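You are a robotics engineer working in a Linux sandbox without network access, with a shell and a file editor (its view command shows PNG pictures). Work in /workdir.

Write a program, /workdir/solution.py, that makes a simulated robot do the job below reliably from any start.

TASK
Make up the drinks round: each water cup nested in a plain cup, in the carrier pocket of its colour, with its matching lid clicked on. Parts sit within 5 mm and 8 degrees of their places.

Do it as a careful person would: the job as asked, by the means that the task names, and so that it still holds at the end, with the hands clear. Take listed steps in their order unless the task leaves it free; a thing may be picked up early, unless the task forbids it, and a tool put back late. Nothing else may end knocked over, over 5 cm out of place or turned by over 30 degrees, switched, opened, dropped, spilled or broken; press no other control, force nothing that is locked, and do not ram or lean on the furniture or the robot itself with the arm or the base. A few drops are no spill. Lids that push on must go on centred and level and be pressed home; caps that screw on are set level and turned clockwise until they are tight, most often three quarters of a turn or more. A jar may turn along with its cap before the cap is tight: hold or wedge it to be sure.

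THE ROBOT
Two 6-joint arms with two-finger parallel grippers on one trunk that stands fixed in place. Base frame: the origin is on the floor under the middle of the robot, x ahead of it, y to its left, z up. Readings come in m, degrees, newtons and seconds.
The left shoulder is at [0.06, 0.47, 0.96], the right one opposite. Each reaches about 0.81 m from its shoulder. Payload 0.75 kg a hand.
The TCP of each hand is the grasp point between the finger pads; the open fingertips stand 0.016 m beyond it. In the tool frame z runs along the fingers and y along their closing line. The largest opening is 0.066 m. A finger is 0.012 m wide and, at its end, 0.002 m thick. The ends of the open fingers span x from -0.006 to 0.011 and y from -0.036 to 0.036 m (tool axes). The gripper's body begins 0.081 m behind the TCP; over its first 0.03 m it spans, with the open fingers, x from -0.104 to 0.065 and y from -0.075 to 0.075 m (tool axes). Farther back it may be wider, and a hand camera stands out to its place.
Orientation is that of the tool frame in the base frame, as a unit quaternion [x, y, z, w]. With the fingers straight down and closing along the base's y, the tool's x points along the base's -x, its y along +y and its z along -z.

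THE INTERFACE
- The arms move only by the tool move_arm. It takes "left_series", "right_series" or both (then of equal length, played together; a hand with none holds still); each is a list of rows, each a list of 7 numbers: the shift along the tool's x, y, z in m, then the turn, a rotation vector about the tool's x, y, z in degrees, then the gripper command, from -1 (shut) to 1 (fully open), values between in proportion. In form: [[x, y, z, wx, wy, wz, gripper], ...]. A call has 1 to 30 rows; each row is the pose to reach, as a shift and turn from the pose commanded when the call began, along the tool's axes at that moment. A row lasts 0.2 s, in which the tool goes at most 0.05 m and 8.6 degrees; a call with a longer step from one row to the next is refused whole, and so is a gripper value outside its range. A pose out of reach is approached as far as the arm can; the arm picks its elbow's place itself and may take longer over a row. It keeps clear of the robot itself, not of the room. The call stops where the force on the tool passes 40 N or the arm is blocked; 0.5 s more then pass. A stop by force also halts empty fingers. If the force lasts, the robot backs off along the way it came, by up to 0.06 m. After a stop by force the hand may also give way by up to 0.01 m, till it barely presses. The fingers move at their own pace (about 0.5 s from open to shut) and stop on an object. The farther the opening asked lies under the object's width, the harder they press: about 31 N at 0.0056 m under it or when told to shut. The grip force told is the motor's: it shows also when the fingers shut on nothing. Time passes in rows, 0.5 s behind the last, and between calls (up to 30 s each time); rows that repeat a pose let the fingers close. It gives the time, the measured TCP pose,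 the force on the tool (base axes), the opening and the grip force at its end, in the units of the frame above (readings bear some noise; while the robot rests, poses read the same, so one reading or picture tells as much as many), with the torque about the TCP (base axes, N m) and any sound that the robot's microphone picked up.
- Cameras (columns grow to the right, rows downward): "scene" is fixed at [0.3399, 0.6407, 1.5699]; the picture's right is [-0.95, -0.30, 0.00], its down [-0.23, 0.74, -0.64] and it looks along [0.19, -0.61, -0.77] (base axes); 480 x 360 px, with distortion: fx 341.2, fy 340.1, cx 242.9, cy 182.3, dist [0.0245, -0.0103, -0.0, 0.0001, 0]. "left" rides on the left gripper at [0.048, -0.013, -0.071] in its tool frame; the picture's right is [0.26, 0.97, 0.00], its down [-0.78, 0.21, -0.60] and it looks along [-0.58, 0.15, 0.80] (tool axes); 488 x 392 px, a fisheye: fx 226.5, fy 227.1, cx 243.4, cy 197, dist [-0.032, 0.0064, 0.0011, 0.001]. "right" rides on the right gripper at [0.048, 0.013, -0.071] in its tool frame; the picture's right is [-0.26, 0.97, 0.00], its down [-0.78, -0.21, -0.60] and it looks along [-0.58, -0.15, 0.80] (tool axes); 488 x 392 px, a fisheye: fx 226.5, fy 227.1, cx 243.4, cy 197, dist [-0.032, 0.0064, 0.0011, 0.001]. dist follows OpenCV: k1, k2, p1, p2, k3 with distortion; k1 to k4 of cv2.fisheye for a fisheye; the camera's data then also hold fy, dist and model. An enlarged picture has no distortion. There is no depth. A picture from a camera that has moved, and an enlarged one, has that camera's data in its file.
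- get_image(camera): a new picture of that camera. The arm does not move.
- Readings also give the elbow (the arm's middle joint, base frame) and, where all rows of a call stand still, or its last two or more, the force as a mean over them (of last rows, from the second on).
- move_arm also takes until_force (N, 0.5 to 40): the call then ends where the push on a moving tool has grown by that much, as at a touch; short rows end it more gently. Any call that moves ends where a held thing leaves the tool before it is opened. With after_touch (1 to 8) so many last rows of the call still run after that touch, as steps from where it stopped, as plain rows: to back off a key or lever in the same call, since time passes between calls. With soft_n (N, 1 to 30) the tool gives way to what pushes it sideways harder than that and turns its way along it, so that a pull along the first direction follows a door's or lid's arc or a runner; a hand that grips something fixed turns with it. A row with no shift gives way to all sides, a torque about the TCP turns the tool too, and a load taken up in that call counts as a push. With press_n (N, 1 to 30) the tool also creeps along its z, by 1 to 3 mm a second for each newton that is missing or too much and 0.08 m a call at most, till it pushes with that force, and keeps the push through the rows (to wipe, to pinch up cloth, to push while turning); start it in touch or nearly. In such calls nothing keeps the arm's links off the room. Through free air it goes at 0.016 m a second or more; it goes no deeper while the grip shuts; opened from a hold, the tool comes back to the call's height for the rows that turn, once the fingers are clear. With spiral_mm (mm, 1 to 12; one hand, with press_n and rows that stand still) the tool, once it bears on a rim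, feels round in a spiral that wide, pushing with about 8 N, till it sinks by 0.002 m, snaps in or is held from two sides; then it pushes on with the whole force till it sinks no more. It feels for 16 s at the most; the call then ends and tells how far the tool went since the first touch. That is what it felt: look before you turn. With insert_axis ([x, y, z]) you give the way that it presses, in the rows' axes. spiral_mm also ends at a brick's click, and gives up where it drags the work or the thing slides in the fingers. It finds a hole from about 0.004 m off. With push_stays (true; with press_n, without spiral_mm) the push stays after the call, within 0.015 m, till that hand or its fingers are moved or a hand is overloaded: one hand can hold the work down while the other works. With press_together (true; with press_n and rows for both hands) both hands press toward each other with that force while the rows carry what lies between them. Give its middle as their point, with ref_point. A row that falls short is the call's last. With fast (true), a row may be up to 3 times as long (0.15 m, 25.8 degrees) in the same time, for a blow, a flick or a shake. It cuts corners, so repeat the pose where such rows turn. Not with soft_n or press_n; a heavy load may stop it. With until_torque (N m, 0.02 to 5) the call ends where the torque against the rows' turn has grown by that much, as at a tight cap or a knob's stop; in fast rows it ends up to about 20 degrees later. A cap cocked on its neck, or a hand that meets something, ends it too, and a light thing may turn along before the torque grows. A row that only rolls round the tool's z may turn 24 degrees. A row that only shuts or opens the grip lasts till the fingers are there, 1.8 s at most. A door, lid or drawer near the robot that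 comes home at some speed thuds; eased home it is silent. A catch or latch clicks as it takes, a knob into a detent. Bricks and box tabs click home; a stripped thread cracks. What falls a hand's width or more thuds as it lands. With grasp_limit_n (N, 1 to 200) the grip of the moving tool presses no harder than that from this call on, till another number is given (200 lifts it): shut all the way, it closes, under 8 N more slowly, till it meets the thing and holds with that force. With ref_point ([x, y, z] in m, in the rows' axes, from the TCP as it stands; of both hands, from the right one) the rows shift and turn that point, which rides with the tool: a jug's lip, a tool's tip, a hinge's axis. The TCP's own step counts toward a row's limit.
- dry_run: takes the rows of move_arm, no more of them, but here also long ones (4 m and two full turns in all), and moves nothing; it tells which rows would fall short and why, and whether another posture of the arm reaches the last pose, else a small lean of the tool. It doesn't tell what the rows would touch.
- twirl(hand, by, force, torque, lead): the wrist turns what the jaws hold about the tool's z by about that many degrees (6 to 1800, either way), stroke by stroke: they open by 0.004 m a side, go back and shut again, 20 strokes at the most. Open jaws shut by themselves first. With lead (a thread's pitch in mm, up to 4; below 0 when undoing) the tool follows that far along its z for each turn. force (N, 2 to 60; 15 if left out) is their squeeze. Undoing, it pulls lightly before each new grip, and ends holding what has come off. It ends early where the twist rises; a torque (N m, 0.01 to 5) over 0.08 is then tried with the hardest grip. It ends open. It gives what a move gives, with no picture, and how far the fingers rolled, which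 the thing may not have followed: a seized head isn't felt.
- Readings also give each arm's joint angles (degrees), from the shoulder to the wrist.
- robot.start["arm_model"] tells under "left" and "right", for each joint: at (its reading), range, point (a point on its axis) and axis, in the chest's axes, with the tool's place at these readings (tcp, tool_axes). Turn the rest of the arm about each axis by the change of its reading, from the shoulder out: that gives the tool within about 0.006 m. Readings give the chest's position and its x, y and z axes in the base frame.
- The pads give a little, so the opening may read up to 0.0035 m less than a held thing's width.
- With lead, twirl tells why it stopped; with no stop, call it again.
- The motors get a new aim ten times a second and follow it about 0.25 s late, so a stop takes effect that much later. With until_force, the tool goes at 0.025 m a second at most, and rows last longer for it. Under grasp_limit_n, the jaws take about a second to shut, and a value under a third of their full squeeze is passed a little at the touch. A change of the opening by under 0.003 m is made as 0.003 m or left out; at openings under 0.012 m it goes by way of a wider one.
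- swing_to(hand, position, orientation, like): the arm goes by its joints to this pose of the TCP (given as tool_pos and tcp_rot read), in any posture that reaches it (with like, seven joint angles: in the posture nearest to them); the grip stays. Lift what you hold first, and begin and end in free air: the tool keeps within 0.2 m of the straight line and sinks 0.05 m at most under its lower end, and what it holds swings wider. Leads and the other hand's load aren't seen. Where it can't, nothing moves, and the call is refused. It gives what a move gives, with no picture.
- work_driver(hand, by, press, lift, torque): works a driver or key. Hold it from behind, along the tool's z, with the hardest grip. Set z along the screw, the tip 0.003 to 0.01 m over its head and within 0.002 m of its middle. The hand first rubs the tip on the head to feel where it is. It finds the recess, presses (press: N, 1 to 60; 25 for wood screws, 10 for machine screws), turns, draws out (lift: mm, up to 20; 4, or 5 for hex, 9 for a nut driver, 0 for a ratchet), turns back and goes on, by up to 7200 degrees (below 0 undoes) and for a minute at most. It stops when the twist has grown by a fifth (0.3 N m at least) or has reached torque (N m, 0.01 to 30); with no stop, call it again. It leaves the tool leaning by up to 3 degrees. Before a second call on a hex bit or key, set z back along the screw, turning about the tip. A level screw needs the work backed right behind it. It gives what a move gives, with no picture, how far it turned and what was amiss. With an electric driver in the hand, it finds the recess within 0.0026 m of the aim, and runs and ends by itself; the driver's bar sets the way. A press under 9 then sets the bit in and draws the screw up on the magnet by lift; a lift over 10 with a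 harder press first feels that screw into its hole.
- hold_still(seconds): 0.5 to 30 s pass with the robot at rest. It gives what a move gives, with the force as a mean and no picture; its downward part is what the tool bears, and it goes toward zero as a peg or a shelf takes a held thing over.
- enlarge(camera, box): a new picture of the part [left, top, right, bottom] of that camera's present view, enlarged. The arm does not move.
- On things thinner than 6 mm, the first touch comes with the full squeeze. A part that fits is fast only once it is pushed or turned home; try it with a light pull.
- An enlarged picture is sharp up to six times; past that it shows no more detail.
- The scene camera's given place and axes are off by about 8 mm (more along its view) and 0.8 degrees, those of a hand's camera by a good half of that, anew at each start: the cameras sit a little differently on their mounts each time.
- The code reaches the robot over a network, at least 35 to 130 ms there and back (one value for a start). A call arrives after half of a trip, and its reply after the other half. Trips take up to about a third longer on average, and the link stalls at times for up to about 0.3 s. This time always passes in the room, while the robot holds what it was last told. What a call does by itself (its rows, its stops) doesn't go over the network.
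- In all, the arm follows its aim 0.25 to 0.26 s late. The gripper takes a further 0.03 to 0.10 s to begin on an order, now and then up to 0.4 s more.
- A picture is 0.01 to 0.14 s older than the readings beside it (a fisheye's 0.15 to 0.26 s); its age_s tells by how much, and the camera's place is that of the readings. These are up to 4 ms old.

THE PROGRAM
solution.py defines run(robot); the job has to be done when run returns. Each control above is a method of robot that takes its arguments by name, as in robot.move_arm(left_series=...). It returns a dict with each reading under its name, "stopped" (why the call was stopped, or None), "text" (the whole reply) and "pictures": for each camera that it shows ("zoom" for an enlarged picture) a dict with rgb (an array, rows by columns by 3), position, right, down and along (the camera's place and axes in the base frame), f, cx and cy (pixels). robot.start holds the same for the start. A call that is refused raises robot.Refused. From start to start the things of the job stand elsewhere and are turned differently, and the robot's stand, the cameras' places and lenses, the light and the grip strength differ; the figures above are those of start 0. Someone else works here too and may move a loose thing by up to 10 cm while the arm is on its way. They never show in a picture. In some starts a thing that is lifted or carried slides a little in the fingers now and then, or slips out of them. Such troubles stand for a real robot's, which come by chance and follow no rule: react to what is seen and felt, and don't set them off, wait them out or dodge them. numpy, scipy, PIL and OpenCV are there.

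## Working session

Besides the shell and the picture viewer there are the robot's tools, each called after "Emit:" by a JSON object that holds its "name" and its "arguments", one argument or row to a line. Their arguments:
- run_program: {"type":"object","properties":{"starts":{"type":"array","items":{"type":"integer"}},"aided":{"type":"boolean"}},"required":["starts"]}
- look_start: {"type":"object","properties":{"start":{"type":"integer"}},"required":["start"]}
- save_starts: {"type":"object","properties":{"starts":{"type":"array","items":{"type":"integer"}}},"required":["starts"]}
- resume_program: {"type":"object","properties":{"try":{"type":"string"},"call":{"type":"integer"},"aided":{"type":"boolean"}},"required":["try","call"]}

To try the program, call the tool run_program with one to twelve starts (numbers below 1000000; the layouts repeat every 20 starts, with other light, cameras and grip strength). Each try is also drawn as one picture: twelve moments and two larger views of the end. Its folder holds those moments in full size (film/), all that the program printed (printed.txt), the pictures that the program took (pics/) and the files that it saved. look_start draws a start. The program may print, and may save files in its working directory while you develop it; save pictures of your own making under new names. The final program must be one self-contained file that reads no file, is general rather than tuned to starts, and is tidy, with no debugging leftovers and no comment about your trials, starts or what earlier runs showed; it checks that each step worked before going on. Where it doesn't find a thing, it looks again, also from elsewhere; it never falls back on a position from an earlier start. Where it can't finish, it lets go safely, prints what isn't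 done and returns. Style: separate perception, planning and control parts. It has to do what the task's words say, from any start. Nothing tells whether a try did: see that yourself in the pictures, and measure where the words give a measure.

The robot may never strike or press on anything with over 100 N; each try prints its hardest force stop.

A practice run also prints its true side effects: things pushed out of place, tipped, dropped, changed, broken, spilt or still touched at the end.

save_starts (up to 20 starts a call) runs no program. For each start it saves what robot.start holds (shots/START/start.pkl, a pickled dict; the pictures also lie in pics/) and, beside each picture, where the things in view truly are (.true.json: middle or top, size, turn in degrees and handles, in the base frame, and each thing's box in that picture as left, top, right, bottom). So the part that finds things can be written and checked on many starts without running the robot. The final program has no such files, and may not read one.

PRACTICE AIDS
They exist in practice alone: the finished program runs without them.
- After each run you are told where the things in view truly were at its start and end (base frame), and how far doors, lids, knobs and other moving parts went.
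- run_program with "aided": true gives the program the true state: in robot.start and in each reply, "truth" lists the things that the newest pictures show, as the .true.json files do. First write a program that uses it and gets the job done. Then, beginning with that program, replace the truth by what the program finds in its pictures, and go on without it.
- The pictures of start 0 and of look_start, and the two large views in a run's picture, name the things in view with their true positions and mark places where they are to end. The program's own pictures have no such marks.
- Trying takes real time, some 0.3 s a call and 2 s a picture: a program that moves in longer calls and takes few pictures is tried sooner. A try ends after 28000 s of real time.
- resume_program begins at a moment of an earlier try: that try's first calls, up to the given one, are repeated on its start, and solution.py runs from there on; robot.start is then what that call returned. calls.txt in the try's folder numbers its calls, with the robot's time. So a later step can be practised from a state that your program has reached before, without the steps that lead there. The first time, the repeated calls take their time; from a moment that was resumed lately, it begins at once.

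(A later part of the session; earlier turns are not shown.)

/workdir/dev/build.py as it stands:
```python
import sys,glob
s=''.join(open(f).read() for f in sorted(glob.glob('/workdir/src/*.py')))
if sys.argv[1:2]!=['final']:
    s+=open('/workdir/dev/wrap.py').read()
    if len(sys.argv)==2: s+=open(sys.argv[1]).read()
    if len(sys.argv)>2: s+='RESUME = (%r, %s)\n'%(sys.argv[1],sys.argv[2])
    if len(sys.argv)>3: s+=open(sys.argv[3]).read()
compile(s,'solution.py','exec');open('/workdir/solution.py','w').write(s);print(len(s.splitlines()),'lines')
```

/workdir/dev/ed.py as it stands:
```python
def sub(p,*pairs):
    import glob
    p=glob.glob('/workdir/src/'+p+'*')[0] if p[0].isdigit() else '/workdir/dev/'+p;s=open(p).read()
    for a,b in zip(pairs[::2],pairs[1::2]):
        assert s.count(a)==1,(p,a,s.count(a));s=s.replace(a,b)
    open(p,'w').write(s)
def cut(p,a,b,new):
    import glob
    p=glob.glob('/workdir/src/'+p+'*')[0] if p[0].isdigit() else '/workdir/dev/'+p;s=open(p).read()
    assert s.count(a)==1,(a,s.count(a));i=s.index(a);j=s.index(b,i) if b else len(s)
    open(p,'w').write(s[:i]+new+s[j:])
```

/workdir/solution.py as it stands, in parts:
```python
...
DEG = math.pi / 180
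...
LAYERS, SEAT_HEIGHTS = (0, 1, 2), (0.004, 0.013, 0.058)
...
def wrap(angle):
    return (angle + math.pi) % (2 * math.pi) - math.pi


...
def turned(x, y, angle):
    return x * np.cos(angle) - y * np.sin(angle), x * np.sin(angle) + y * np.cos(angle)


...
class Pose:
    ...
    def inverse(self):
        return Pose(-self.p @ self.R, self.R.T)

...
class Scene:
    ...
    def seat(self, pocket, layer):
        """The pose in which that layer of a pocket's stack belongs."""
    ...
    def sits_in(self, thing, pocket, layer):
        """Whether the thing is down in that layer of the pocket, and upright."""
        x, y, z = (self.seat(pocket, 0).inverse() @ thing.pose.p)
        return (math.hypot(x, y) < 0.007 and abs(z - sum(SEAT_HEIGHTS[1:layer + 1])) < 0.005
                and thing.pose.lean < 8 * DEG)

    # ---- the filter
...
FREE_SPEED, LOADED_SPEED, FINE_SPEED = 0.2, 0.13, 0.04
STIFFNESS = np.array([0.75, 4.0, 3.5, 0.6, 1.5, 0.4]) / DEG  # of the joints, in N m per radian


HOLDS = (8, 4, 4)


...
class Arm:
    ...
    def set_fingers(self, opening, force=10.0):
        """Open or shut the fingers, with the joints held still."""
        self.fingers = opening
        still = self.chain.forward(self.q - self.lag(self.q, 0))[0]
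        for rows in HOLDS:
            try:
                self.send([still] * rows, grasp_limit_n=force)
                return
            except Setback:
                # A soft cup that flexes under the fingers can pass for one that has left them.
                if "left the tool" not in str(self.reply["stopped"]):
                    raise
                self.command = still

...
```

```bash
cd /workdir; cat src/00_geometry.py src/30_planning.py
```

```text
"""Make up the drinks round: plain cups into the carrier, water cups into them, lids on top.

The arms' readings are too coarse for this, so every grasp and placement is steered by the hand
cameras.  Lengths are in metres and angles in radians, in the robot's base frame.
"""
import math
from dataclasses import dataclass

import cv2
import numpy as np
from scipy.spatial import ConvexHull
from scipy.spatial.transform import Rotation

# ======================================================================================
# Geometry: poses, the parts' and the hand's dimensions, the arm's kinematics
# ======================================================================================

DEG = math.pi / 180
UP = np.array([0.0, 0.0, 1.0])
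HANDS = ("left", "right")
COLOURS = ("red", "green", "blue", "yellow")

TRAY_Z = 0.755
CUP_HEIGHT, CUP_FOOT, CUP_MOUTH = 0.062, 0.0223, 0.030  # radii of the wall, low and high
RIM_RADIUS, RIM_BEAD = 0.0296, 0.0009
LID_HEIGHT, LID_RADIUS, BOSS_RADIUS, SIP_RADIUS = 0.017, 0.0326, 0.0243, 0.0177
SKIRT_HEIGHT, FLANGE_HEIGHT, FLANGE_RADIUS = 0.0031, 0.006, 0.0307
CARRIER_HEIGHT, CARRIER_HALF = 0.032, 0.094
POCKET_OFFSET, POCKET_RADIUS, DOT_OFFSET, DOT_RADIUS = 0.046, 0.029, 0.080, 0.009
CORNERS = np.array([[1.0, 1, 0], [-1, 1, 0], [-1, -1, 0], [1, -1, 0]])
# Height of each layer's foot over what it sits in: plain cup, water cup, lid.
LAYERS, SEAT_HEIGHTS = (0, 1, 2), (0.004, 0.013, 0.058)

OPENING, PAD_GIVE = 0.066, 0.002  # a held part is that much wider than the opening reads
# Corners of a finger in the tool frame, with y counted outward from its tip.
TIP_FRONT, TIP_BACK = np.array([0.0111, 0.0, 0.0150]), np.array([0.0001, -0.0002, 0.0147])
FINGER_HEEL, FINGER_KNEE = np.array([-0.0229, 0.0061, -0.05]), np.array([0.0195, 0.0184, -0.03])
FINGER_ROOT = np.array([[0.022, 0.018, -0.03], [0.028, 0.03, -0.037], [0.028, 0.044, -0.05],
                        [0.02, 0.044, -0.075], [-0.03, 0.006, -0.075], [-0.03, 0.04, -0.075]])


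def unit(v):
    return v / np.maximum(np.linalg.norm(v, axis=-1, keepdims=True), 1e-12)


def wrap(angle):
    return (angle + math.pi) % (2 * math.pi) - math.pi


def bearing(v):
    return math.atan2(v[1], v[0])


def turn(vector):
    """The rotation matrix of a rotation vector."""
    return cv2.Rodrigues(np.array(vector, float))[0]


def turned(x, y, angle):
    return x * np.cos(angle) - y * np.sin(angle), x * np.sin(angle) + y * np.cos(angle)


def ring(count):
    angles = np.arange(count) * 2 * math.pi / count
    return np.stack([np.cos(angles), np.sin(angles), 0 * angles], 1)


def tool_axes(azimuth, tilt):
    """Fingers leaning from straight down toward `azimuth`, and closing along a level line."""
    return turn(UP * azimuth) @ turn([0, -tilt, 0]) @ np.diag([-1.0, 1.0, -1.0])


def on_finger(points, side, opening):
    return (points + [0, opening / 2, 0]) * [1, side, 1]


class Pose:
    """A place `p` and axes `R`.  Twists are a shift, then a turn about `p`, in the outer axes."""

    def __init__(self, p, R=None):
        self.p = np.array(p, float)
        self.R = np.eye(3) if R is None else R

    def __matmul__(self, other):
        if isinstance(other, Pose):
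            return Pose(self @ other.p, self.R @ other.R)
        return np.asarray(other) @ self.R.T + self.p

    def inverse(self):
        return Pose(-self.p @ self.R, self.R.T)

    def shifted(self, shift):
        return Pose(self.p + shift, self.R)

    def moved(self, twist):
        return Pose(self.p + twist[:3], turn(twist[3:]) @ self.R)

    def twist_to(self, other):
        return np.r_[other.p - self.p, Rotation.from_matrix(other.R @ self.R.T).as_rotvec()]

    def spun(self, angle):
        """The pose turned about its own z axis."""
        return Pose(self.p, self.R @ turn(UP * angle))

    @property
    def yaw(self):
        return bearing(self.R[:, 0])

    @property
    def lean(self):
        """The angle of the z axis from upright."""
        return math.acos(min(1.0, self.R[2, 2]))


def standing(place, yaw=0.0):
    """An upright pose on the tray."""
    return Pose([place[0], place[1], TRAY_Z]).spun(yaw)


class Chain:
    """Kinematics of one arm: waist, shoulder, elbow, forearm roll, wrist bend, tool roll."""

    def __init__(self, start, hand):
        model = start["arm_model"][hand]
        chest = Pose(start["chest position"], np.array(start["chest axes"]).T)
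        self.used = [j for j, (low, high) in enumerate(model["range"]) if high > low]
        self.rest = np.radians(model["at"])[self.used]
        self.limits = np.radians(model["range"])[self.used]
        self.points = chest @ np.array(model["point"])[self.used]
        self.axes = unit(np.array(model["axis"])[self.used] @ chest.R.T)
        axes = Rotation.from_matrix(chest.R @ np.array(model["tool_axes"]).T).as_matrix()
        self.tool = Pose(chest @ model["tcp"], axes)
        self.shoulder, elbow, wrist = self.points[[1, 2, 4]]
        self.upper_arm = np.linalg.norm(elbow - self.shoulder)
        self.forearm = np.linalg.norm(wrist - elbow)
        self.hand_length = np.linalg.norm(self.tool.p - wrist)
        across = self.axes[1] * np.sign(np.cross(UP, wrist - self.shoulder) @ self.axes[1])
        senses = [UP, across, across, wrist - elbow, across, self.tool.R[:, 2]]
        self.signs = np.sign((self.axes * senses).sum(1))
        self.zeros = self.rest - self.signs * self.bends(self.tool.p, self.tool.R)

    def forward(self, q):
        """The tool's pose, its Jacobian and the places of the joints."""
        link, axes, points = Pose([0, 0, 0]), [], []
        for axis, point, angle in zip(self.axes, self.points, q - self.rest):
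            axes.append(link.R @ axis)
            points.append(link @ point)
            R = turn(axis * angle)
            link = link @ Pose(point - R @ point, R)
        tool, axes, points = link @ self.tool, np.array(axes), np.array(points)
        return tool, np.vstack([np.cross(axes, tool.p - points).T, axes.T]), points

    def bends(self, places, axes):
        """For many tool poses at once, each joint's angle from the arm standing straight up,
        with the elbow on top; NaN where a pose is out of reach."""
        x, y, z = np.moveaxis(places - self.hand_length * axes[..., 2] - self.shoulder, -1, 0)
        upper, fore, waist = self.upper_arm, self.forearm, np.arctan2(y, x)
        cosine = (x * x + y * y + z * z - upper ** 2 - fore ** 2) / (2 * upper * fore)
        elbow = np.arccos(np.where(np.abs(cosine) < 1, cosine, np.nan))
        shoulder = (np.arctan2(np.hypot(x, y), z)
                    - np.arctan2(fore * np.sin(elbow), upper + fore * np.cos(elbow)))
        x, y, z = np.moveaxis(axes, (-2, -1), (0, 1))
        x, y = turned(x, y, -waist)
        z, x = turned(z, x, -shoulder - elbow)
        roll = wrap(2 * np.arctan2(y[2], x[2])) / 2
        x, y = turned(x, y, -roll)
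        return np.stack([waist, shoulder, elbow, roll,
                         np.arctan2(x[2], z[2]), np.arctan2(y[0], y[1])], -1)

    def joints_for(self, bends):
        return self.zeros + self.signs * bends

    def joints_at(self, pose, near):
        """The joint angles for `pose` that lie closest to `near`."""
        weight = np.r_[[1 / 0.0001] * 3, [1 / (0.06 * DEG)] * 3]
        q, pull = near.copy(), np.eye(6) / (0.5 * DEG)
        for _ in range(4):
            tool, jacobian, _ = self.forward(q)
            rows = np.vstack([jacobian * weight[:, None], pull])
            q += np.linalg.lstsq(rows, np.r_[tool.twist_to(pose) * weight, pull @ (near - q)],
                                 rcond=None)[0]
        return q


class Thing:
    """A cup, a lid or the carrier.  Its frame stands at the middle of its foot; a lid's x axis
    points at its sip hole.  A plain cup is "white"; the carrier has a colour for each pocket."""

    def __init__(self, kind, colour, pose):
        self.kind, self.colour, self.pose = kind, colour, pose
        self.pinch, self.squeeze = np.zeros(3), 0.0  # along which line, and by what share, it gives
        self.slot = None  # where its six numbers lie in the scene's state
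        self.match = None  # the share of its outline that the newest picture confirmed
        self.clicked = False  # whether a lid was heard to go home
        self.shades = np.zeros((0, 3), np.float32)  # what all pictures have shown of a cup's wall

    def __str__(self):
        if self.kind == "cup":
            return "plain cup" if self.colour == "white" else f"{self.colour} water cup"
        return "carrier" if self.kind == "carrier" else f"{self.colour} lid"

    @property
    def height(self):
        return {"cup": CUP_HEIGHT, "lid": LID_HEIGHT, "carrier": CARRIER_HEIGHT}[self.kind]

    @property
    def width(self):
        """The size of a part where the fingers take it."""
        return 2 * (RIM_RADIUS + RIM_BEAD if self.kind == "cup" else BOSS_RADIUS)

    @property
    def shape(self):
        return np.eye(3) - self.squeeze * np.outer(self.pinch, self.pinch)

    def local(self, points):
        return (self.pose.inverse() @ points) @ np.linalg.inv(self.shape)

    @property
    def top(self):
        return self.pose @ (UP * self.height)


def part_of_stack(colour, layer, pose=None):
    """The part that belongs in that layer of the pocket with that colour."""
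    return Thing("lid" if layer == 2 else "cup", colour if layer else "white", pose)


# ======================================================================================
# Planning: which hand takes which part, by which grip, and where it sets it down
# ======================================================================================

TILTS, TURNS = np.arange(0, 57, 4) * DEG, np.arange(0, 360, 6) * DEG
VIEWING_HEIGHT = 1.0
RELAY_COST, SKEW_COST = 8.0, 60.0  # of setting a part down on the way, and of a lid left askew
# Points of the left hand that could meet a neighbour: its camera's underside and its body.
HAND_POINTS = np.array(
    [[x, y, z] for x, z in ((0.058, -0.063), (0.066, -0.08)) for y in np.linspace(-0.031, 0.002, 4)]
    + [[x, y, z] for x, z in ((0.037, -0.081), (0.045, -0.11)) for y in np.arange(-3, 4) * 0.025])
FINGER_POINTS = np.vstack([np.linspace(TIP_FRONT, FINGER_KNEE, 4, endpoint=False),
                           TIP_BACK, FINGER_HEEL, FINGER_ROOT[:3]])


def open_width(thing):
    """How far the fingers stand open on their way to and from a part."""
    return 0.059 if thing.kind == "lid" else OPENING


def closing(thing):
    """The opening asked for, and the force allowed, to hold a part.  A plain cup is so soft that
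    it is held by the opening alone: a set force would dent it."""
    if thing.kind == "lid":
        return 0.04, 10.0
    return (0.055, 10.0) if thing.colour == "white" else (0.047, 9.0)


def grip_on(thing, tilt):
    """The tool's pose in the part's frame, for a grip across a cup's rim or a lid's boss."""
    if thing.kind == "lid":
        pad, height = np.array([0.0055, 0, 0.0105]) + tilt * np.array([0.0025, 0, 0.002]), 0.0125
    else:
        pad, height = np.array([0.0045, 0, 0.001 if thing.colour == "white" else 0.0065]), 0.061
    axes = tool_axes(0, tilt)
    return Pose(height * UP - axes @ pad, axes)


def release_height(cup, grip):
    """The height over its seat to which a cup is lowered.  A full cup jumps if it drops into the
    plain one, so it is set down firmly, as far as the fingertips stay off the rim below."""
    if cup.colour == "white":
        return 0.0
    tips = min((grip @ on_finger(TIP_FRONT, side, cup.width))[2] for side in (-1, 1))
    return max(CUP_HEIGHT - SEAT_HEIGHTS[1] + 0.001 - tips, -0.0015)


def distance_to(thing, points):
    """How far the points are from a thing, taken as a column that stands on the tray."""
    local = thing.pose.inverse() @ points
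    if thing.kind == "carrier":
        beside = np.abs(local[..., :2]).max(-1) - CARRIER_HALF
    else:
        beside = np.hypot(local[..., 0], local[..., 1]) - LID_RADIUS
    return np.maximum(beside, local[..., 2] - thing.height)


@dataclass
class Pick:
    hand: str
    thing: Thing
    grip: Pose  # the tool in the part's frame
    pocket: int
    cost: float
    origin: Pose | None = None  # where the part stood when the fingers shut on it


@dataclass
class Placing:
    spot: Pose | None  # where on the tray the part is set down; None for its seat in the carrier
    spin: float  # by how much the part is turned there


class Planner:
    """Rates a part's grips, laid out by tilt and by turn about the part, at places of the map."""

    def __init__(self, scene, thing, pocket):
        self.scene, self.thing = scene, thing
        self.seat = scene.seat(pocket, len(scene.stacks[pocket]))
        self.pocket, self.grips = pocket, [grip_on(thing, tilt) for tilt in TILTS]
        self.skew_costs = np.where((TURNS > 0) & (thing.kind == "lid"), SKEW_COST, 0.0)
        self.arrivals = {hand: self.onward(self.rate(hand, self.seat), self.skew_costs)
                         for hand in HANDS}

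    def rate(self, hand, pose, grips=None):
        """The cost of each grip with the part at `pose`.  Measured `grips` get more leeway."""
        chain, leeway, grips = self.scene.bodies[hand].chain, grips is not None, grips or self.grips
        spins = np.array([pose.spun(angle).R for angle in TURNS])
        axes = np.array([spins @ grip.R for grip in grips])
        places = np.array([spins @ grip.p for grip in grips]) + pose.p
        tilt = np.arccos(np.clip(-axes[..., 2, 2], -1, 1))
        cost = ((tilt - 16 * DEG) / (22 * DEG)) ** 2
        lifts = (0, carrying_height(self.scene) - pose.p[2])
        bends = np.array([chain.bends(places + lift * UP, axes) for lift in lifts])
        _, _, elbow, roll, bend, spin = np.moveaxis(bends, -1, 0) / DEG
        joints = chain.joints_for(bends)
        room = np.minimum(joints - chain.limits[:, 0], chain.limits[:, 1] - joints).min(-1)
        # A wrist that straightens on the way up must not be bent sideways, or it flips over.
        flips = (bend[0] * bend[1] < 0) & (np.abs(bend * np.sin(roll * DEG)) > 3 + leeway)
        fits = ((elbow > 19 - 5 * leeway) & (room > (2.5 - 1.5 * leeway) * DEG) & ~flips
                & (np.abs(roll) < np.where(bend > 10, 70, 35) + 10 * leeway) & (np.abs(spin) < 150))
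        strain = ((np.maximum(55 - elbow, 0) / 20) ** 3 + (roll / 45) ** 2 + (spin / 130) ** 2
                  + np.exp(-(bend / 12) ** 2) + 10 * np.exp(-np.abs(room) / (3 * DEG)))
        cost = cost + np.where(fits, strain, np.inf).mean(0)
        gap = self.clearance(hand, places, axes, pose)
        crowding = (np.maximum(0.016 - gap, 0) / 0.006) ** 2
        return np.where(gap > 0.005 - 0.003 * leeway, cost + crowding, np.inf)

    def clearance(self, hand, places, axes, pose):
        fingers = [on_finger(FINGER_POINTS, side, open_width(self.thing)) for side in (-1, 1)]
        points = np.vstack([HAND_POINTS * [1, 1 if hand == "left" else -1, 1], *fingers])
        points = places[..., None, :] + points @ axes.swapaxes(-1, -2)
        gap = points[..., :len(HAND_POINTS), 2].min(-1) - TRAY_Z - 0.003
        for other in self.scene.things:
            apart = np.linalg.norm((other.pose.p - pose.p)[:2])
            if other is self.scene.carrier or (other is not self.thing and 0.04 < apart < 0.19):
                gap = np.minimum(gap, distance_to(other, points).min(-1))
        return gap

    @staticmethod
    def onward(costs, spin_costs):
        """For each grip, the least cost of setting the part down, over all spins of the part."""
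        spun = [np.roll(costs, -k, axis=1) + extra for k, extra in enumerate(spin_costs)]
        return np.min(spun, axis=0)

    def spots(self):
        """Free places on the tray, each with the cost of finishing from there for each spin."""
        scene = self.scene
        known = np.vstack([scene.footing, (scene.carrier.pose @ (0.06 * CORNERS))[:, :2]])
        sides = ConvexHull(known).equations
        others = [other for other in scene.things if other is not self.thing]
        for x in np.arange(known[:, 0].min(), known[:, 0].max(), 0.025):
            for y in np.arange(known[:, 1].min(), known[:, 1].max(), 0.025):
                spot = standing((x, y))
                if (sides @ [x, y, 1]).max() > 0.005 or np.linalg.norm(spot.p - self.seat.p) > 0.33:
                    continue
                gap = min(distance_to(other, spot.p) for other in others) - LID_RADIUS
                if gap > 0.012:
                    rates = {hand: self.rate(hand, spot) for hand in HANDS}
                    finish = [min((np.roll(rates[hand], -k, axis=1) + self.arrivals[hand]).min()
                                  for hand in HANDS) for k in range(len(TURNS))]
                    yield spot, rates, np.array(finish) + RELAY_COST + 0.02 / gap

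    def allows(self, hand, grip):
        """Whether the hand can take the part by this grip where the part now stands."""
        return np.isfinite(self.rate(hand, self.thing.pose, [grip])[0, 0])

    def pick(self, relay):
        """The best way to take the part, straight to its seat or else by way of a free spot."""
        after = dict(self.arrivals)
        for _, rates, finish in self.spots() if relay else []:
            for hand in HANDS:
                after[hand] = np.minimum(after[hand], self.onward(rates[hand], finish))
        totals = np.array([self.rate(hand, self.thing.pose) + after[hand] for hand in HANDS])
        hand, tilt, spin = np.unravel_index(totals.argmin(), totals.shape)
        grip = Pose([0, 0, 0]).spun(TURNS[spin]) @ self.grips[tilt]
        return Pick(HANDS[hand], self.thing, grip, self.pocket, totals.min())

    def placing(self, hand, grip):
        """The best place for the part as it is now held; None if the hand can reach none."""
        costs = self.rate(hand, self.seat, [grip])[0] + self.skew_costs
        options = [(costs.min(), Placing(None, TURNS[costs.argmin()]))]
        for spot, _, finish in self.spots() if costs.min() > 2 * RELAY_COST else []:
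            costs = self.rate(hand, spot, [grip])[0] + np.minimum(finish, 2 * SKEW_COST)
            options.append((costs.min(), Placing(spot, TURNS[costs.argmin()])))
        cost, placing = min(options, key=lambda option: option[0])
        return placing if np.isfinite(cost) else None


def carrying_height(scene):
    """The height at which the foot of a carried part clears everything else."""
    return max([TRAY_Z + CUP_HEIGHT] + [thing.top[2] for thing in scene.things]) + 0.024


def next_pick(scene, pockets):
    """The next transfer.  Far pockets come first, since the hand reaches over the near ones."""
    def remoteness(pocket):
        return min(np.linalg.norm(scene.seat(pocket, 0).p - body.chain.shoulder)
                   for body in scene.bodies.values())

    picks, best = [], None
    for pocket in sorted(pockets, key=remoteness, reverse=True):
        planners = [Planner(scene, thing, pocket) for thing in scene.parts_for(pocket)]
        for relay in (False, True):
            picks += [planner.pick(relay) for planner in planners]
            best = min(picks, key=lambda pick: pick.cost, default=None)
            if best and best.cost < (4 if relay else 1.6) * RELAY_COST:
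                return best
    return best if best and np.isfinite(best.cost) else None


def viewpoint(chain, place):
    """A tool pose, high over the tray, whose camera has `place` in the clear part of its view."""
    offset = np.asarray(place)[:2] - chain.shoulder[:2]
    reach = np.clip(np.linalg.norm(offset) - 0.09, 0.25, 0.56)
    tilt = np.interp(reach, (0.44, 0.56), (8 * DEG, 24 * DEG))
    x, y = chain.shoulder[:2] + reach * unit(offset)
    return Pose([x, y, VIEWING_HEIGHT], tool_axes(bearing(offset), tilt))


def parking(chain, tilt):
    """A tool pose that is out of the other arm's way."""
    azimuth = -math.copysign(15 * DEG, chain.shoulder[1])
    place = chain.shoulder + turn(UP * azimuth) @ [0.23 + 0.2 * math.sin(tilt), 0, 0.08]
    return Pose(place, tool_axes(azimuth, tilt))
```

```bash
cd /workdir/dev; python3 - <<'E'
from ed import *
sub('40','''per radian


HOLDS = (8, 4, 4)
''','''per radian
FINGER_ROWS = (8, 4, 4)  # for the fingers to come to rest: at first, and again if that is cut short
''','for rows in HOLDS:','for rows in FINGER_ROWS:')
sub('20','''        """Whether the thing is down in that layer of the pocket, and upright."""
        x, y, z = (self.seat(pocket, 0).inverse() @ thing.pose.p)
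        return (math.hypot(x, y) < 0.007 and abs(z - sum(SEAT_HEIGHTS[1:layer + 1])) < 0.005
                and thing.pose.lean < 8 * DEG)
''','''        """Whether the thing is down in that layer of the pocket, upright and rightly turned."""
        x, y, z = self.seat(pocket, 0).inverse() @ thing.pose.p
        skew = wrap(thing.pose.yaw - self.seat(pocket, layer).yaw) if thing.kind == "lid" else 0
        return (math.hypot(x, y) < 0.007 and abs(z - sum(SEAT_HEIGHTS[1:layer + 1])) < 0.005
                and max(thing.pose.lean, abs(skew)) < 8 * DEG)
''')
E
cd ..; python3 dev/build.py final; awk 'length>100' solution.py; cp solution.py dev/final_v2.py
```

```text
1912 lines
```

Emit:
{"name": "run_program", "arguments": {
  "starts": [77,78,79,80,81,82,83,84,85,86,87,88],
  "aided": false
}}

```text
start 77: the program ran to its end; ended at 553 s after 299 calls; force stops 0; side effects: something was spilt; picture: runs/042_start77/film.png
truly, at the start (base frame, m): cup carrier middle [0.491, 0.035, 0.771], turned -89.0 degrees; plain cup middle [0.552, 0.247, 0.786], turned -14.0 degrees; water cup middle [0.333, -0.281, 0.786], turned 79.0 degrees; plain cup middle [0.573, 0.373, 0.786], turned -40.0 degrees; water cup middle [0.405, -0.167, 0.786], turned -89.0 degrees; plain cup middle [0.444, 0.202, 0.786], turned -178.0 degrees; water cup middle [0.435, -0.302, 0.786], turned -178.0 degrees; plain cup middle [0.324, 0.256, 0.786], turned 46.0 degrees; water cup middle [0.562, -0.137, 0.786], turned -122.0 degrees; cup lid middle [0.339, -0.013, 0.763], turned -89.0 degrees; cup lid middle [0.327, 0.358, 0.763], turned 5.0 degrees; cup lid middle [0.341, -0.103, 0.763], turned -89.0 degrees; cup lid middle [0.337, 0.077, 0.763], turned -89.0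 degrees; drinks tray middle [0.446, 0.034, 0.754], turned -89.0 degrees
truly, at the end (base frame, m): cup carrier middle [0.49, 0.046, 0.771], turned -88.0 degrees; plain cup middle [0.537, 0.002, 0.79], turned -42.0 degrees; water cup middle [0.534, 0.093, 0.803], turned -152.0 degrees; plain cup middle [0.534, 0.093, 0.79], turned -44.0 degrees; water cup middle [0.537, 0.002, 0.803], turned -96.0 degrees; plain cup middle [0.446, -0.001, 0.79], turned 172.0 degrees; water cup middle [0.441, 0.092, 0.802], turned -146.0 degrees; plain cup middle [0.441, 0.092, 0.79], turned 52.0 degrees; water cup middle [0.446, -0.001, 0.803], turned -116.0 degrees; cup lid middle [0.534, 0.093, 0.838], turned -85.0 degrees; cup lid middle [0.537, 0.002, 0.838], turned -88.0 degrees; cup lid middle [0.441, 0.092, 0.837], turned -89.0 degrees; cup lid middle [0.446, -0.001, 0.838], turned -88.0 degrees
Setback: the blue lid has moved
The round is made up.

start 78: the program ran to its end; ended at 570 s after 327 calls; force stops 0; side effects: none; picture: runs/042_start78/film.png
truly, at the start (base frame, m): cup carrier middle [0.482, -0.104, 0.771], turned -90.0 degrees; plain cup middle [0.512, 0.096, 0.786], turned -90.0 degrees; water cup middle [0.319, -0.417, 0.786], turned -14.0 degrees; plain cup middle [0.499, 0.177, 0.786], turned 90.0 degrees; water cup middle [0.427, -0.339, 0.786], turned 107.0 degrees; plain cup middle [0.38, 0.118, 0.786], turned -162.0 degrees; water cup middle [0.556, -0.416, 0.786], turned -126.0 degrees; plain cup middle [0.385, 0.238, 0.786], turned 41.0 degrees; water cup middle [0.522, -0.263, 0.786], turned 165.0 degrees; cup lid middle [0.329, -0.149, 0.763], turned -90.0 degrees; cup lid middle [0.329, 0.031, 0.763],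 turned -90.0 degrees; cup lid middle [0.329, -0.239, 0.763], turned -90.0 degrees; cup lid middle [0.329, -0.059, 0.763], turned -90.0 degrees; drinks tray middle [0.437, -0.104, 0.754], turned -90.0 degrees
truly, at the end (base frame, m): cup carrier middle [0.482, -0.105, 0.771], turned -90.0 degrees; plain cup middle [0.527, -0.152, 0.79], turned -111.0 degrees; water cup middle [0.526, -0.057, 0.803], turned 18.0 degrees; plain cup middle [0.434, -0.06, 0.79], turned 76.0 degrees; water cup middle [0.527, -0.152, 0.803], turned 123.0 degrees; plain cup middle [0.526, -0.057, 0.79], turned 180.0 degrees; water cup middle [0.434, -0.06, 0.802], turned -86.0 degrees; plain cup middle [0.436, -0.151, 0.79], turned 18.0 degrees; water cup middle [0.436, -0.151, 0.802], turned 180.0 degrees; cup lid middle [0.526, -0.057, 0.839], turned -91.0 degrees; cup lid middle [0.527, -0.152, 0.838], turned -91.0 degrees; cup lid middle [0.434, -0.059, 0.838], turned -91.0 degrees; cup lid middle [0.436, -0.151, 0.837], turned -91.0 degrees; drinks tray middle [0.437, -0.104, 0.754], turned -90.0 degrees
Setback: the fingers have missed the plain cup
Setback: the yellow lid has moved
The round is made up.

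start 79: the program ran to its end; ended at 588 s after 315 calls; force stops 0; side effects: none; picture: runs/042_start79/film.png
truly, at the start (base frame, m): cup carrier middle [0.548, 0.06, 0.771], turned -90.0 degrees; plain cup middle [0.609, 0.286, 0.786], turned 116.0 degrees; water cup middle [0.517, -0.277, 0.786], turned 95.0 degrees; plain cup middle [0.372, 0.278, 0.786], turned -100.0 degrees; water cup middle [0.369, -0.266, 0.786], turned 5.0 degrees; plain cup middle [0.615, 0.398, 0.786], turned -16.0 degrees; water cup middle [0.626, -0.267, 0.786], turned -110.0 degrees; plain cup middle [0.462, 0.388, 0.786], turned -18.0 degrees; water cup middle [0.595, -0.182, 0.786], turned 86.0 degrees; cup lid middle [0.395, 0.015, 0.763], turned -90.0 degrees; cup lid middle [0.395, 0.195, 0.763], turned -90.0 degrees; cup lid middle [0.468, -0.135, 0.763], turned -92.0 degrees; cup lid middle [0.395, 0.105, 0.763], turned -90.0 degrees; drinks tray middle [0.503, 0.06, 0.754], turned -90.0 degrees
truly, at the end (base frame, m): cup carrier middle [0.548, 0.06, 0.771], turned -90.0 degrees; plain cup middle [0.594, 0.013, 0.79], turned 93.0 degrees; water cup middle [0.595, 0.106, 0.803], turned 149.0 degrees; plain cup middle [0.501, 0.014, 0.79], turned -125.0 degrees; water cup middle [0.594, 0.013, 0.804], turned 6.0 degrees; plain cup middle [0.595, 0.106, 0.79], turned -49.0 degrees; water cup middle [0.502, 0.104, 0.802], turned -78.0 degrees; plain cup middle [0.502, 0.104, 0.79], turned -42.0 degrees; water cup middle [0.501, 0.014, 0.802], turned 109.0 degrees; cup lid middle [0.595, 0.106, 0.838], turned -90.0 degrees; cup lid middle [0.594, 0.013, 0.84], turned -94.0 degrees; cup lid middle [0.502, 0.104, 0.837], turned -89.0 degrees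; cup lid middle [0.501, 0.014, 0.838], turned -90.0 degrees
Setback: the plain cup has moved
Setback: the right arm was stopped: right hand out of reach, approached as far as the arm can
The round is made up.

start 80: the program ran to its end; ended at 666 s after 362 calls; force stops 0; side effects: none; picture: runs/042_start80/film.png
truly, at the start (base frame, m): cup carrier middle [0.579, 0.005, 0.771], turned -87.0 degrees; plain cup middle [0.642, 0.281, 0.786], turned -171.0 degrees; water cup middle [0.526, -0.237, 0.786], turned 39.0 degrees; plain cup middle [0.577, 0.372, 0.786], turned -165.0 degrees; water cup middle [0.412, -0.281, 0.786], turned 9.0 degrees; plain cup middle [0.404, 0.285, 0.786], turned 178.0 degrees; water cup middle [0.641, -0.277, 0.786], turned 31.0 degrees; plain cup middle [0.441, 0.379, 0.786], turned -153.0 degrees; water cup middle [0.616, -0.162, 0.786], turned -177.0 degrees; cup lid middle [0.512, 0.167, 0.763], turned -91.0 degrees; cup lid middle [0.423, 0.193, 0.763], turned -89.0 degrees; cup lid middle [0.428, -0.077, 0.763], turned -89.0 degrees; cup lid middle [0.425, 0.103, 0.763], turned -89.0 degrees; drinks tray middle [0.534, 0.06, 0.754], turned -89.0 degrees
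truly, at the end (base frame, m): cup carrier middle [0.578, 0.005, 0.771], turned -87.0 degrees; plain cup middle [0.622, 0.054, 0.79], turned 168.0 degrees; water cup middle [0.622, 0.054, 0.803], turned 78.0 degrees; plain cup middle [0.625, -0.038, 0.79], turned 134.0 degrees; water cup middle [0.625, -0.038, 0.804], turned 23.0 degrees; plain cup middle [0.535, -0.044, 0.79], turned 157.0 degrees; water cup middle [0.529, 0.049, 0.802], turned 66.0 degrees; plain cup middle [0.529, 0.049, 0.79], turned 174.0 degrees; water cup middle [0.535, -0.044, 0.802], turned -167.0 degrees; cup lid middle [0.622, 0.054, 0.838], turned -87.0 degrees; cup lid middle [0.625, -0.038, 0.84], turned -83.0 degrees; cup lid middle [0.529, 0.049, 0.837], turned -89.0 degrees; cup lid middle [0.535, -0.044, 0.838], turned -86.0 degrees
The round is made up.

start 81: the program ran to its end; ended at 528 s after 296 calls; force stops 0; side effects: none; picture: runs/042_start81/film.png
truly, at the start (base frame, m): cup carrier middle [0.53, 0.013, 0.771], turned -89.0 degrees; plain cup middle [0.6, 0.162, 0.786], turned -15.0 degrees; water cup middle [0.39, -0.295, 0.786], turned 2.0 degrees; plain cup middle [0.512, 0.31, 0.786], turned 140.0 degrees; water cup middle [0.476, -0.211, 0.786], turned -72.0 degrees; plain cup middle [0.471, 0.184, 0.786], turned -161.0 degrees; water cup middle [0.544, -0.314, 0.786], turned -3.0 degrees; plain cup middle [0.396, 0.291, 0.786], turned 164.0 degrees; water cup middle [0.577, -0.144, 0.786], turned -84.0 degrees; cup lid middle [0.377, -0.034, 0.763], turned -89.0 degrees; cup lid middle [0.374, 0.146, 0.763], turned -89.0 degrees; cup lid middle [0.372, -0.178, 0.763], turned -165.0 degrees; cup lid middle [0.376, 0.056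, 0.763], turned -89.0 degrees; drinks tray middle [0.485, 0.013, 0.754], turned -89.0 degrees
truly, at the end (base frame, m): cup carrier middle [0.53, 0.013, 0.771], turned -89.0 degrees; plain cup middle [0.574, 0.059, 0.79], turned -23.0 degrees; water cup middle [0.574, 0.059, 0.805], turned 18.0 degrees; plain cup middle [0.483, 0.057, 0.79], turned 109.0 degrees; water cup middle [0.577, -0.034, 0.803], turned -59.0 degrees; plain cup middle [0.485, -0.035, 0.79], turned -177.0 degrees; water cup middle [0.483, 0.057, 0.802], turned 37.0 degrees; plain cup middle [0.577, -0.034, 0.79], turned 157.0 degrees; water cup middle [0.485, -0.035, 0.802], turned -69.0 degrees; cup lid middle [0.574, 0.059, 0.841], turned -90.0 degrees; cup lid middle [0.577, -0.034, 0.838], turned -89.0 degrees; cup lid middle [0.483, 0.057, 0.837], turned -88.0 degrees; cup lid middle [0.485, -0.035, 0.838], turned -89.0 degrees
Setback: the yellow lid has moved
The round is made up.

start 82: the program ran to its end; ended at 608 s after 360 calls; force stops 0; side effects: none; picture: runs/042_start82/film.png
truly, at the start (base frame, m): cup carrier middle [0.476, -0.055, 0.771], turned -90.0 degrees; plain cup middle [0.526, 0.097, 0.786], turned 154.0 degrees; water cup middle [0.367, -0.342, 0.786], turned 7.0 degrees; plain cup middle [0.504, 0.25, 0.786], turned -90.0 degrees; water cup middle [0.387, -0.256, 0.786], turned -90.0 degrees; plain cup middle [0.296, 0.21, 0.786], turned -8.0 degrees; water cup middle [0.495, -0.394, 0.786], turned -112.0 degrees; plain cup middle [0.412, 0.254, 0.786], turned 134.0 degrees; water cup middle [0.549, -0.259, 0.786], turned 127.0 degrees; cup lid middle [0.319, 0.098, 0.763], turned 48.0 degrees; cup lid middle [0.424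, 0.13, 0.763], turned 179.0 degrees; cup lid middle [0.323, -0.191, 0.763], turned -90.0 degrees; cup lid middle [0.322, -0.011, 0.763], turned -90.0 degrees; drinks tray middle [0.431, -0.055, 0.754], turned -90.0 degrees
truly, at the end (base frame, m): cup carrier middle [0.475, -0.055, 0.771], turned -90.0 degrees; plain cup middle [0.522, -0.008, 0.79], turned 144.0 degrees; water cup middle [0.522, -0.008, 0.803], turned 36.0 degrees; plain cup middle [0.429, -0.011, 0.79], turned -119.0 degrees; water cup middle [0.522, -0.099, 0.803], turned -91.0 degrees; plain cup middle [0.522, -0.099, 0.79], turned -37.0 degrees; water cup middle [0.429, -0.011, 0.802], turned -65.0 degrees; plain cup middle [0.429, -0.103, 0.79], turned 105.0 degrees; water cup middle [0.429, -0.103, 0.801], turned 141.0 degrees; cup lid middle [0.522, -0.008, 0.838], turned -88.0 degrees; cup lid middle [0.522, -0.099, 0.838], turned -91.0 degrees; cup lid middle [0.429, -0.011, 0.838], turned -87.0 degrees; cup lid middle [0.429, -0.103, 0.837], turned -89.0 degrees
Setback: the left arm was stopped: left hand out of reach, approached as far as the arm can
Setback: something is in the way of the left hand
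The round is made up.

start 83: the program ran to its end; ended at 593 s after 334 calls; force stops 0; side effects: none; picture: runs/042_start83/film.png
truly, at the start (base frame, m): cup carrier middle [0.532, -0.056, 0.771], turned -91.0 degrees; plain cup middle [0.616, 0.184, 0.786], turned 170.0 degrees; water cup middle [0.405, -0.352, 0.786], turned 26.0 degrees; plain cup middle [0.612, 0.278, 0.786], turned 62.0 degrees; water cup middle [0.469, -0.254, 0.786], turned 37.0 degrees; plain cup middle [0.498, 0.191, 0.786], turned 40.0 degrees; water cup middle [0.58, -0.367, 0.786], turned -64.0 degrees; plain cup middle [0.383, 0.27, 0.786], turned -35.0 degrees; water cup middle [0.603, -0.269, 0.786], turned -153.0 degrees; cup lid middle [0.378, -0.097, 0.763], turned -91.0 degrees; cup lid middle [0.382, 0.083, 0.763], turned -91.0 degrees; cup lid middle [0.375, -0.187, 0.763], turned -91.0 degrees; cup lid middle [0.38, -0.007, 0.763], turned -91.0 degrees; drinks tray middle [0.487, -0.055, 0.754], turned -91.0 degrees
truly, at the end (base frame, m): cup carrier middle [0.531, -0.056, 0.771], turned -91.0 degrees; plain cup middle [0.486, -0.011, 0.79], turned 151.0 degrees; water cup middle [0.578, -0.012, 0.803], turned 54.0 degrees; plain cup middle [0.578, -0.012, 0.79], turned 36.0 degrees; water cup middle [0.576, -0.104, 0.803], turned 43.0 degrees; plain cup middle [0.576, -0.104, 0.79], turned 7.0 degrees; water cup middle [0.486, -0.011, 0.802], turned -29.0 degrees; plain cup middle [0.484, -0.102, 0.79], turned -51.0 degrees; water cup middle [0.484, -0.102, 0.802], turned -141.0 degrees; cup lid middle [0.578, -0.012, 0.838], turned -89.0 degrees; cup lid middle [0.486, -0.011, 0.838], turned -89.0 degrees
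Setback: the right arm was stopped: right hand out of reach, approached as far as the arm can
Setback: the green lid has moved
The round is made up.

start 84: the program ran to its end; ended at 586 s after 327 calls; force stops 0; side effects: none; picture: runs/042_start84/film.png
truly, at the start (base frame, m): cup carrier middle [0.548, 0.013, 0.771], turned -90.0 degrees; plain cup middle [0.604, 0.187, 0.786], turned 77.0 degrees; water cup middle [0.422, -0.262, 0.786], turned 173.0 degrees; plain cup middle [0.544, 0.291, 0.786], turned -124.0 degrees; water cup middle [0.457, -0.186, 0.786], turned -90.0 degrees; plain cup middle [0.484, 0.167, 0.786], turned 2.0 degrees; water cup middle [0.574, -0.319, 0.786], turned 125.0 degrees; plain cup middle [0.392, 0.344, 0.786], turned 50.0 degrees; water cup middle [0.631, -0.138, 0.786], turned -178.0 degrees; cup lid middle [0.395, -0.031, 0.763], turned -90.0 degrees; cup lid middle [0.386, 0.188, 0.763], turned -67.0 degrees; cup lid middle [0.394, -0.121, 0.763], turned -90.0 degrees; cup lid middle [0.395, 0.059, 0.763], turned -90.0 degrees; drinks tray middle [0.503, 0.013, 0.754], turned -90.0 degrees
truly, at the end (base frame, m): cup carrier middle [0.548, 0.013, 0.771], turned -90.0 degrees; plain cup middle [0.593, 0.061, 0.79], turned 71.0 degrees; water cup middle [0.593, 0.061, 0.804], turned -161.0 degrees; plain cup middle [0.501, 0.061, 0.79], turned -146.0 degrees; water cup middle [0.593, -0.034, 0.803], turned -84.0 degrees; plain cup middle [0.501, -0.034, 0.79], turned -10.0 degrees; water cup middle [0.501, 0.061, 0.802], turned 160.0 degrees; plain cup middle [0.593, -0.034, 0.79], turned 25.0 degrees; water cup middle [0.502, -0.034, 0.804], turned -170.0 degrees; cup lid middle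 [0.593, 0.061, 0.839], turned -93.0 degrees; cup lid middle [0.593, -0.034, 0.839], turned -88.0 degrees; cup lid middle [0.501, 0.061, 0.837], turned -91.0 degrees; cup lid middle [0.502, -0.034, 0.839], turned -90.0 degrees
Setback: the yellow lid has moved
The round is made up.

start 85: the program ran to its end; ended at 541 s after 312 calls; force stops 0; side effects: none; picture: runs/042_start85/film.png
truly, at the start (base frame, m): cup carrier middle [0.482, -0.074, 0.771], turned -92.0 degrees; plain cup middle [0.543, 0.145, 0.786], turned -75.0 degrees; water cup middle [0.332, -0.371, 0.786], turned -166.0 degrees; plain cup middle [0.423, 0.253, 0.786], turned 167.0 degrees; water cup middle [0.426, -0.334, 0.786], turned -39.0 degrees; plain cup middle [0.455, 0.148, 0.786], turned -107.0 degrees; water cup middle [0.54, -0.407, 0.786], turned -12.0 degrees; plain cup middle [0.34, 0.229, 0.786], turned 178.0 degrees; water cup middle [0.503, -0.226, 0.786], turned 93.0 degrees; cup lid middle [0.328, -0.113, 0.763], turned -92.0 degrees; cup lid middle [0.334, 0.067, 0.763], turned -92.0 degrees; cup lid middle [0.313, -0.278, 0.763], turned -92.0 degrees; cup lid middle [0.331, -0.023, 0.763], turned -92.0 degrees; drinks tray middle [0.437, -0.072, 0.754], turned -92.0 degrees; drinks leaflet middle [0.763, -0.166, 0.883], turned -84.0 degrees
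truly, at the end (base frame, m): cup carrier middle [0.482, -0.074, 0.771], turned -92.0 degrees; plain cup middle [0.529, -0.029, 0.79], turned -91.0 degrees; water cup middle [0.529, -0.029, 0.803], turned -145.0 degrees; plain cup middle [0.434, -0.119, 0.79], turned 137.0 degrees; water cup middle [0.526, -0.121, 0.802], turned -27.0 degrees; plain cup middle [0.437, -0.027, 0.79], turned -124.0 degrees; water cup middle [0.437, -0.027, 0.803], turned 38.0 degrees; plain cup middle [0.526, -0.121, 0.79], turned 153.0 degrees; water cup middle [0.434, -0.119, 0.802], turned 101.0 degrees; cup lid middle [0.529, -0.029, 0.838], turned -92.0 degrees; cup lid middle [0.526, -0.121, 0.838], turned -92.0 degrees; cup lid middle [0.437, -0.027, 0.838], turned -90.0 degrees; cup lid middle [0.434, -0.119, 0.837], turned -92.0 degrees
The round is made up.

start 86: the program ran to its end; ended at 561 s after 331 calls; force stops 0; side effects: none; picture: runs/042_start86/film.png
truly, at the start (base frame, m): cup carrier middle [0.49, -0.069, 0.771], turned -89.0 degrees; plain cup middle [0.52, 0.08, 0.786], turned -142.0 degrees; water cup middle [0.404, -0.375, 0.786], turned -89.0 degrees; plain cup middle [0.477, 0.27, 0.786], turned -93.0 degrees; water cup middle [0.318, -0.367, 0.786], turned 80.0 degrees; plain cup middle [0.397, 0.13, 0.786], turned -89.0 degrees; water cup middle [0.582, -0.385, 0.786], turned -45.0 degrees; plain cup middle [0.31, 0.17, 0.786], turned 94.0 degrees; water cup middle [0.568, -0.258, 0.786], turned -124.0 degrees; cup lid middle [0.337, -0.116, 0.763], turned -89.0 degrees; cup lid middle [0.335, 0.064, 0.763], turned -89.0 degrees; cup lid middle [0.424, -0.261, 0.763], turned 43.0 degrees; cup lid middle [0.336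, -0.026, 0.763], turned -89.0 degrees; drinks tray middle [0.445, -0.07, 0.754], turned -89.0 degrees; drinks leaflet middle [0.726, -0.039, 0.883], turned -89.0 degrees
truly, at the end (base frame, m): cup carrier middle [0.49, -0.069, 0.771], turned -89.0 degrees; plain cup middle [0.442, -0.025, 0.79], turned -145.0 degrees; water cup middle [0.534, -0.022, 0.803], turned -58.0 degrees; plain cup middle [0.444, -0.117, 0.79], turned -127.0 degrees; water cup middle [0.536, -0.115, 0.804], turned 89.0 degrees; plain cup middle [0.536, -0.115, 0.79], turned -111.0 degrees; water cup middle [0.442, -0.025, 0.802], turned -1.0 degrees; plain cup middle [0.534, -0.022, 0.79], turned 68.0 degrees; water cup middle [0.444, -0.117, 0.803], turned -108.0 degrees; cup lid middle [0.534, -0.022, 0.838], turned -88.0 degrees; cup lid middle [0.536, -0.115, 0.84], turned -91.0 degrees; cup lid middle [0.442, -0.025, 0.838], turned -88.0 degrees; cup lid middle [0.444, -0.117, 0.838], turned -89.0 degrees
Setback: the plain cup does not show where it should
The round is made up.

start 87: the program ran to its end; ended at 575 s after 335 calls; force stops 0; side effects: none; picture: runs/042_start87/film.png
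truly, at the start (base frame, m): cup carrier middle [0.535, -0.115, 0.771], turned -91.0 degrees; plain cup middle [0.568, 0.085, 0.786], turned -91.0 degrees; water cup middle [0.43, -0.445, 0.786], turned 93.0 degrees; plain cup middle [0.593, 0.22, 0.786], turned -140.0 degrees; water cup middle [0.377, -0.346, 0.786], turned -26.0 degrees; plain cup middle [0.383, 0.104, 0.786], turned 11.0 degrees; water cup middle [0.533, -0.397, 0.786], turned -177.0 degrees; plain cup middle [0.389, 0.223, 0.786], turned -34.0 degrees; water cup middle [0.556, -0.283, 0.786], turned 80.0 degrees; cup lid middle [0.381, -0.158, 0.763], turned -91.0 degrees; cup lid middle [0.384, 0.022, 0.763], turned -91.0 degrees; cup lid middle [0.38, -0.248, 0.763], turned -91.0 degrees; cup lid middle [0.382, -0.068, 0.763], turned -91.0 degrees; drinks tray middle [0.49, -0.114, 0.754], turned -91.0 degrees
truly, at the end (base frame, m): cup carrier middle [0.534, -0.115, 0.771], turned -91.0 degrees; plain cup middle [0.58, -0.162, 0.79], turned -109.0 degrees; plain cup middle [0.488, -0.07, 0.79], turned -167.0 degrees; water cup middle [0.58, -0.162, 0.803], turned -19.0 degrees; plain cup middle [0.58, -0.071, 0.79], turned -6.0 degrees; water cup middle [0.488, -0.07, 0.802], turned -149.0 degrees; plain cup middle [0.487, -0.162, 0.79], turned -61.0 degrees; cup lid middle [0.58, -0.071, 0.838], turned -91.0 degrees; cup lid middle [0.58, -0.162, 0.838], turned -90.0 degrees; cup lid middle [0.488, -0.07, 0.838], turned -90.0 degrees; cup lid middle [0.487, -0.162, 0.838], turned -91.0 degrees; drinks tray middle [0.49, -0.114, 0.754], turned -91.0 degrees
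Setback: the plain cup has moved
The round is made up.

start 88: the program ran to its end; ended at 698 s after 376 calls; force stops 0; side effects: spilled 75 ml or g; something was spilt; picture: runs/042_start88/film.png
truly, at the start (base frame, m): cup carrier middle [0.532, -0.083, 0.771], turned -91.0 degrees; plain cup middle [0.589, 0.095, 0.786], turned 1.0 degrees; water cup middle [0.349, -0.354, 0.786], turned 106.0 degrees; plain cup middle [0.561, 0.235, 0.786], turned 75.0 degrees; water cup middle [0.517, -0.388, 0.786], turned -96.0 degrees; plain cup middle [0.446, 0.118, 0.786], turned -91.0 degrees; water cup middle [0.614, -0.384, 0.786], turned -63.0 degrees; plain cup middle [0.465, 0.239, 0.786], turned -42.0 degrees; water cup middle [0.612, -0.23, 0.786], turned -86.0 degrees; cup lid middle [0.378, -0.125, 0.763], turned -91.0 degrees; cup lid middle [0.382, 0.055, 0.763], turned -91.0 degrees; cup lid middle [0.376, -0.215, 0.763], turned -91.0 degrees; cup lid middle [0.38, -0.035, 0.763], turned -91.0 degrees; drinks tray middle [0.487, -0.082, 0.754], turned -91.0 degrees
truly, at the end (base frame, m): cup carrier middle [0.532, -0.083, 0.771], turned -91.0 degrees; plain cup middle [0.488, -0.036, 0.79], turned -11.0 degrees; water cup middle [0.494, -0.22, 0.781], turned -101.0 degrees; plain cup middle [0.484, -0.128, 0.79], turned 38.0 degrees; water cup middle [0.577, -0.131, 0.804], turned -77.0 degrees; plain cup middle [0.58, -0.039, 0.79], turned -110.0 degrees; plain cup middle [0.577, -0.131, 0.79], turned -78.0 degrees; cup lid middle [0.378, -0.125, 0.763], turned -91.0 degrees; cup lid middle [0.577, -0.131, 0.839], turned -93.0 degrees; cup lid middle [0.488, -0.036, 0.838], turned -91.0 degrees; cup lid middle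 [0.484, -0.128, 0.837], turned -91.0 degrees
Setback: the right arm was stopped: right hand out of reach, approached as far as the arm can
Setback: the right arm was stopped: right hand out of reach, approached as far as the arm can
Setback: the right arm was stopped: right hand out of reach, approached as far as the arm can
Setback: the right arm was stopped: right hand out of reach, approached as far as the arm can
Setback: the right arm was stopped: right hand out of reach, approached as far as the arm can
Setback: the right arm was stopped: right hand out of reach, approached as far as the arm can
Setback: the right arm was stopped: right hand out of reach, approached as far as the arm can
Setback: the right arm was stopped: right hand out of reach, approached as far as the arm can
Setback: the right arm was stopped: right hand out of reach, approached as far as the arm can
Setback: the right arm was stopped: right hand out of reach, approached as far as the arm can
Setback: the right arm was stopped: right hand out of reach, approached as far as the arm can
Setback: the right arm was stopped: right hand out of reach, approached as far as the arm can
Setback: the right arm was stopped: right hand out of reach, approached as far as the arm can
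Setback: the right arm was stopped: right hand out of reach, approached as far as the arm can
Setback: the right arm was stopped: right hand out of reach, approached as far as the arm can
Setback: the right arm was stopped: right hand out of reach, approached as far as the arm can
Setback: the right arm was stopped: right hand out of reach, approached as far as the arm can
Setback: the right arm was stopped: right hand out of reach, approached as far as the arm can
Setback: the right arm was stopped: right hand out of reach, approached as far as the arm can
Setback: the right arm was stopped: right hand out of reach, approached as far as the arm can
Setback: the right arm was stopped: right hand out of reach, approached as far as the arm can
Setback: the right arm was stopped: stopped in row 22 (right hand): the held thing left the tool; the commanded pose is now the measured one
Not done: the red water cup of the red pocket, the red lid of the red pocket.
```

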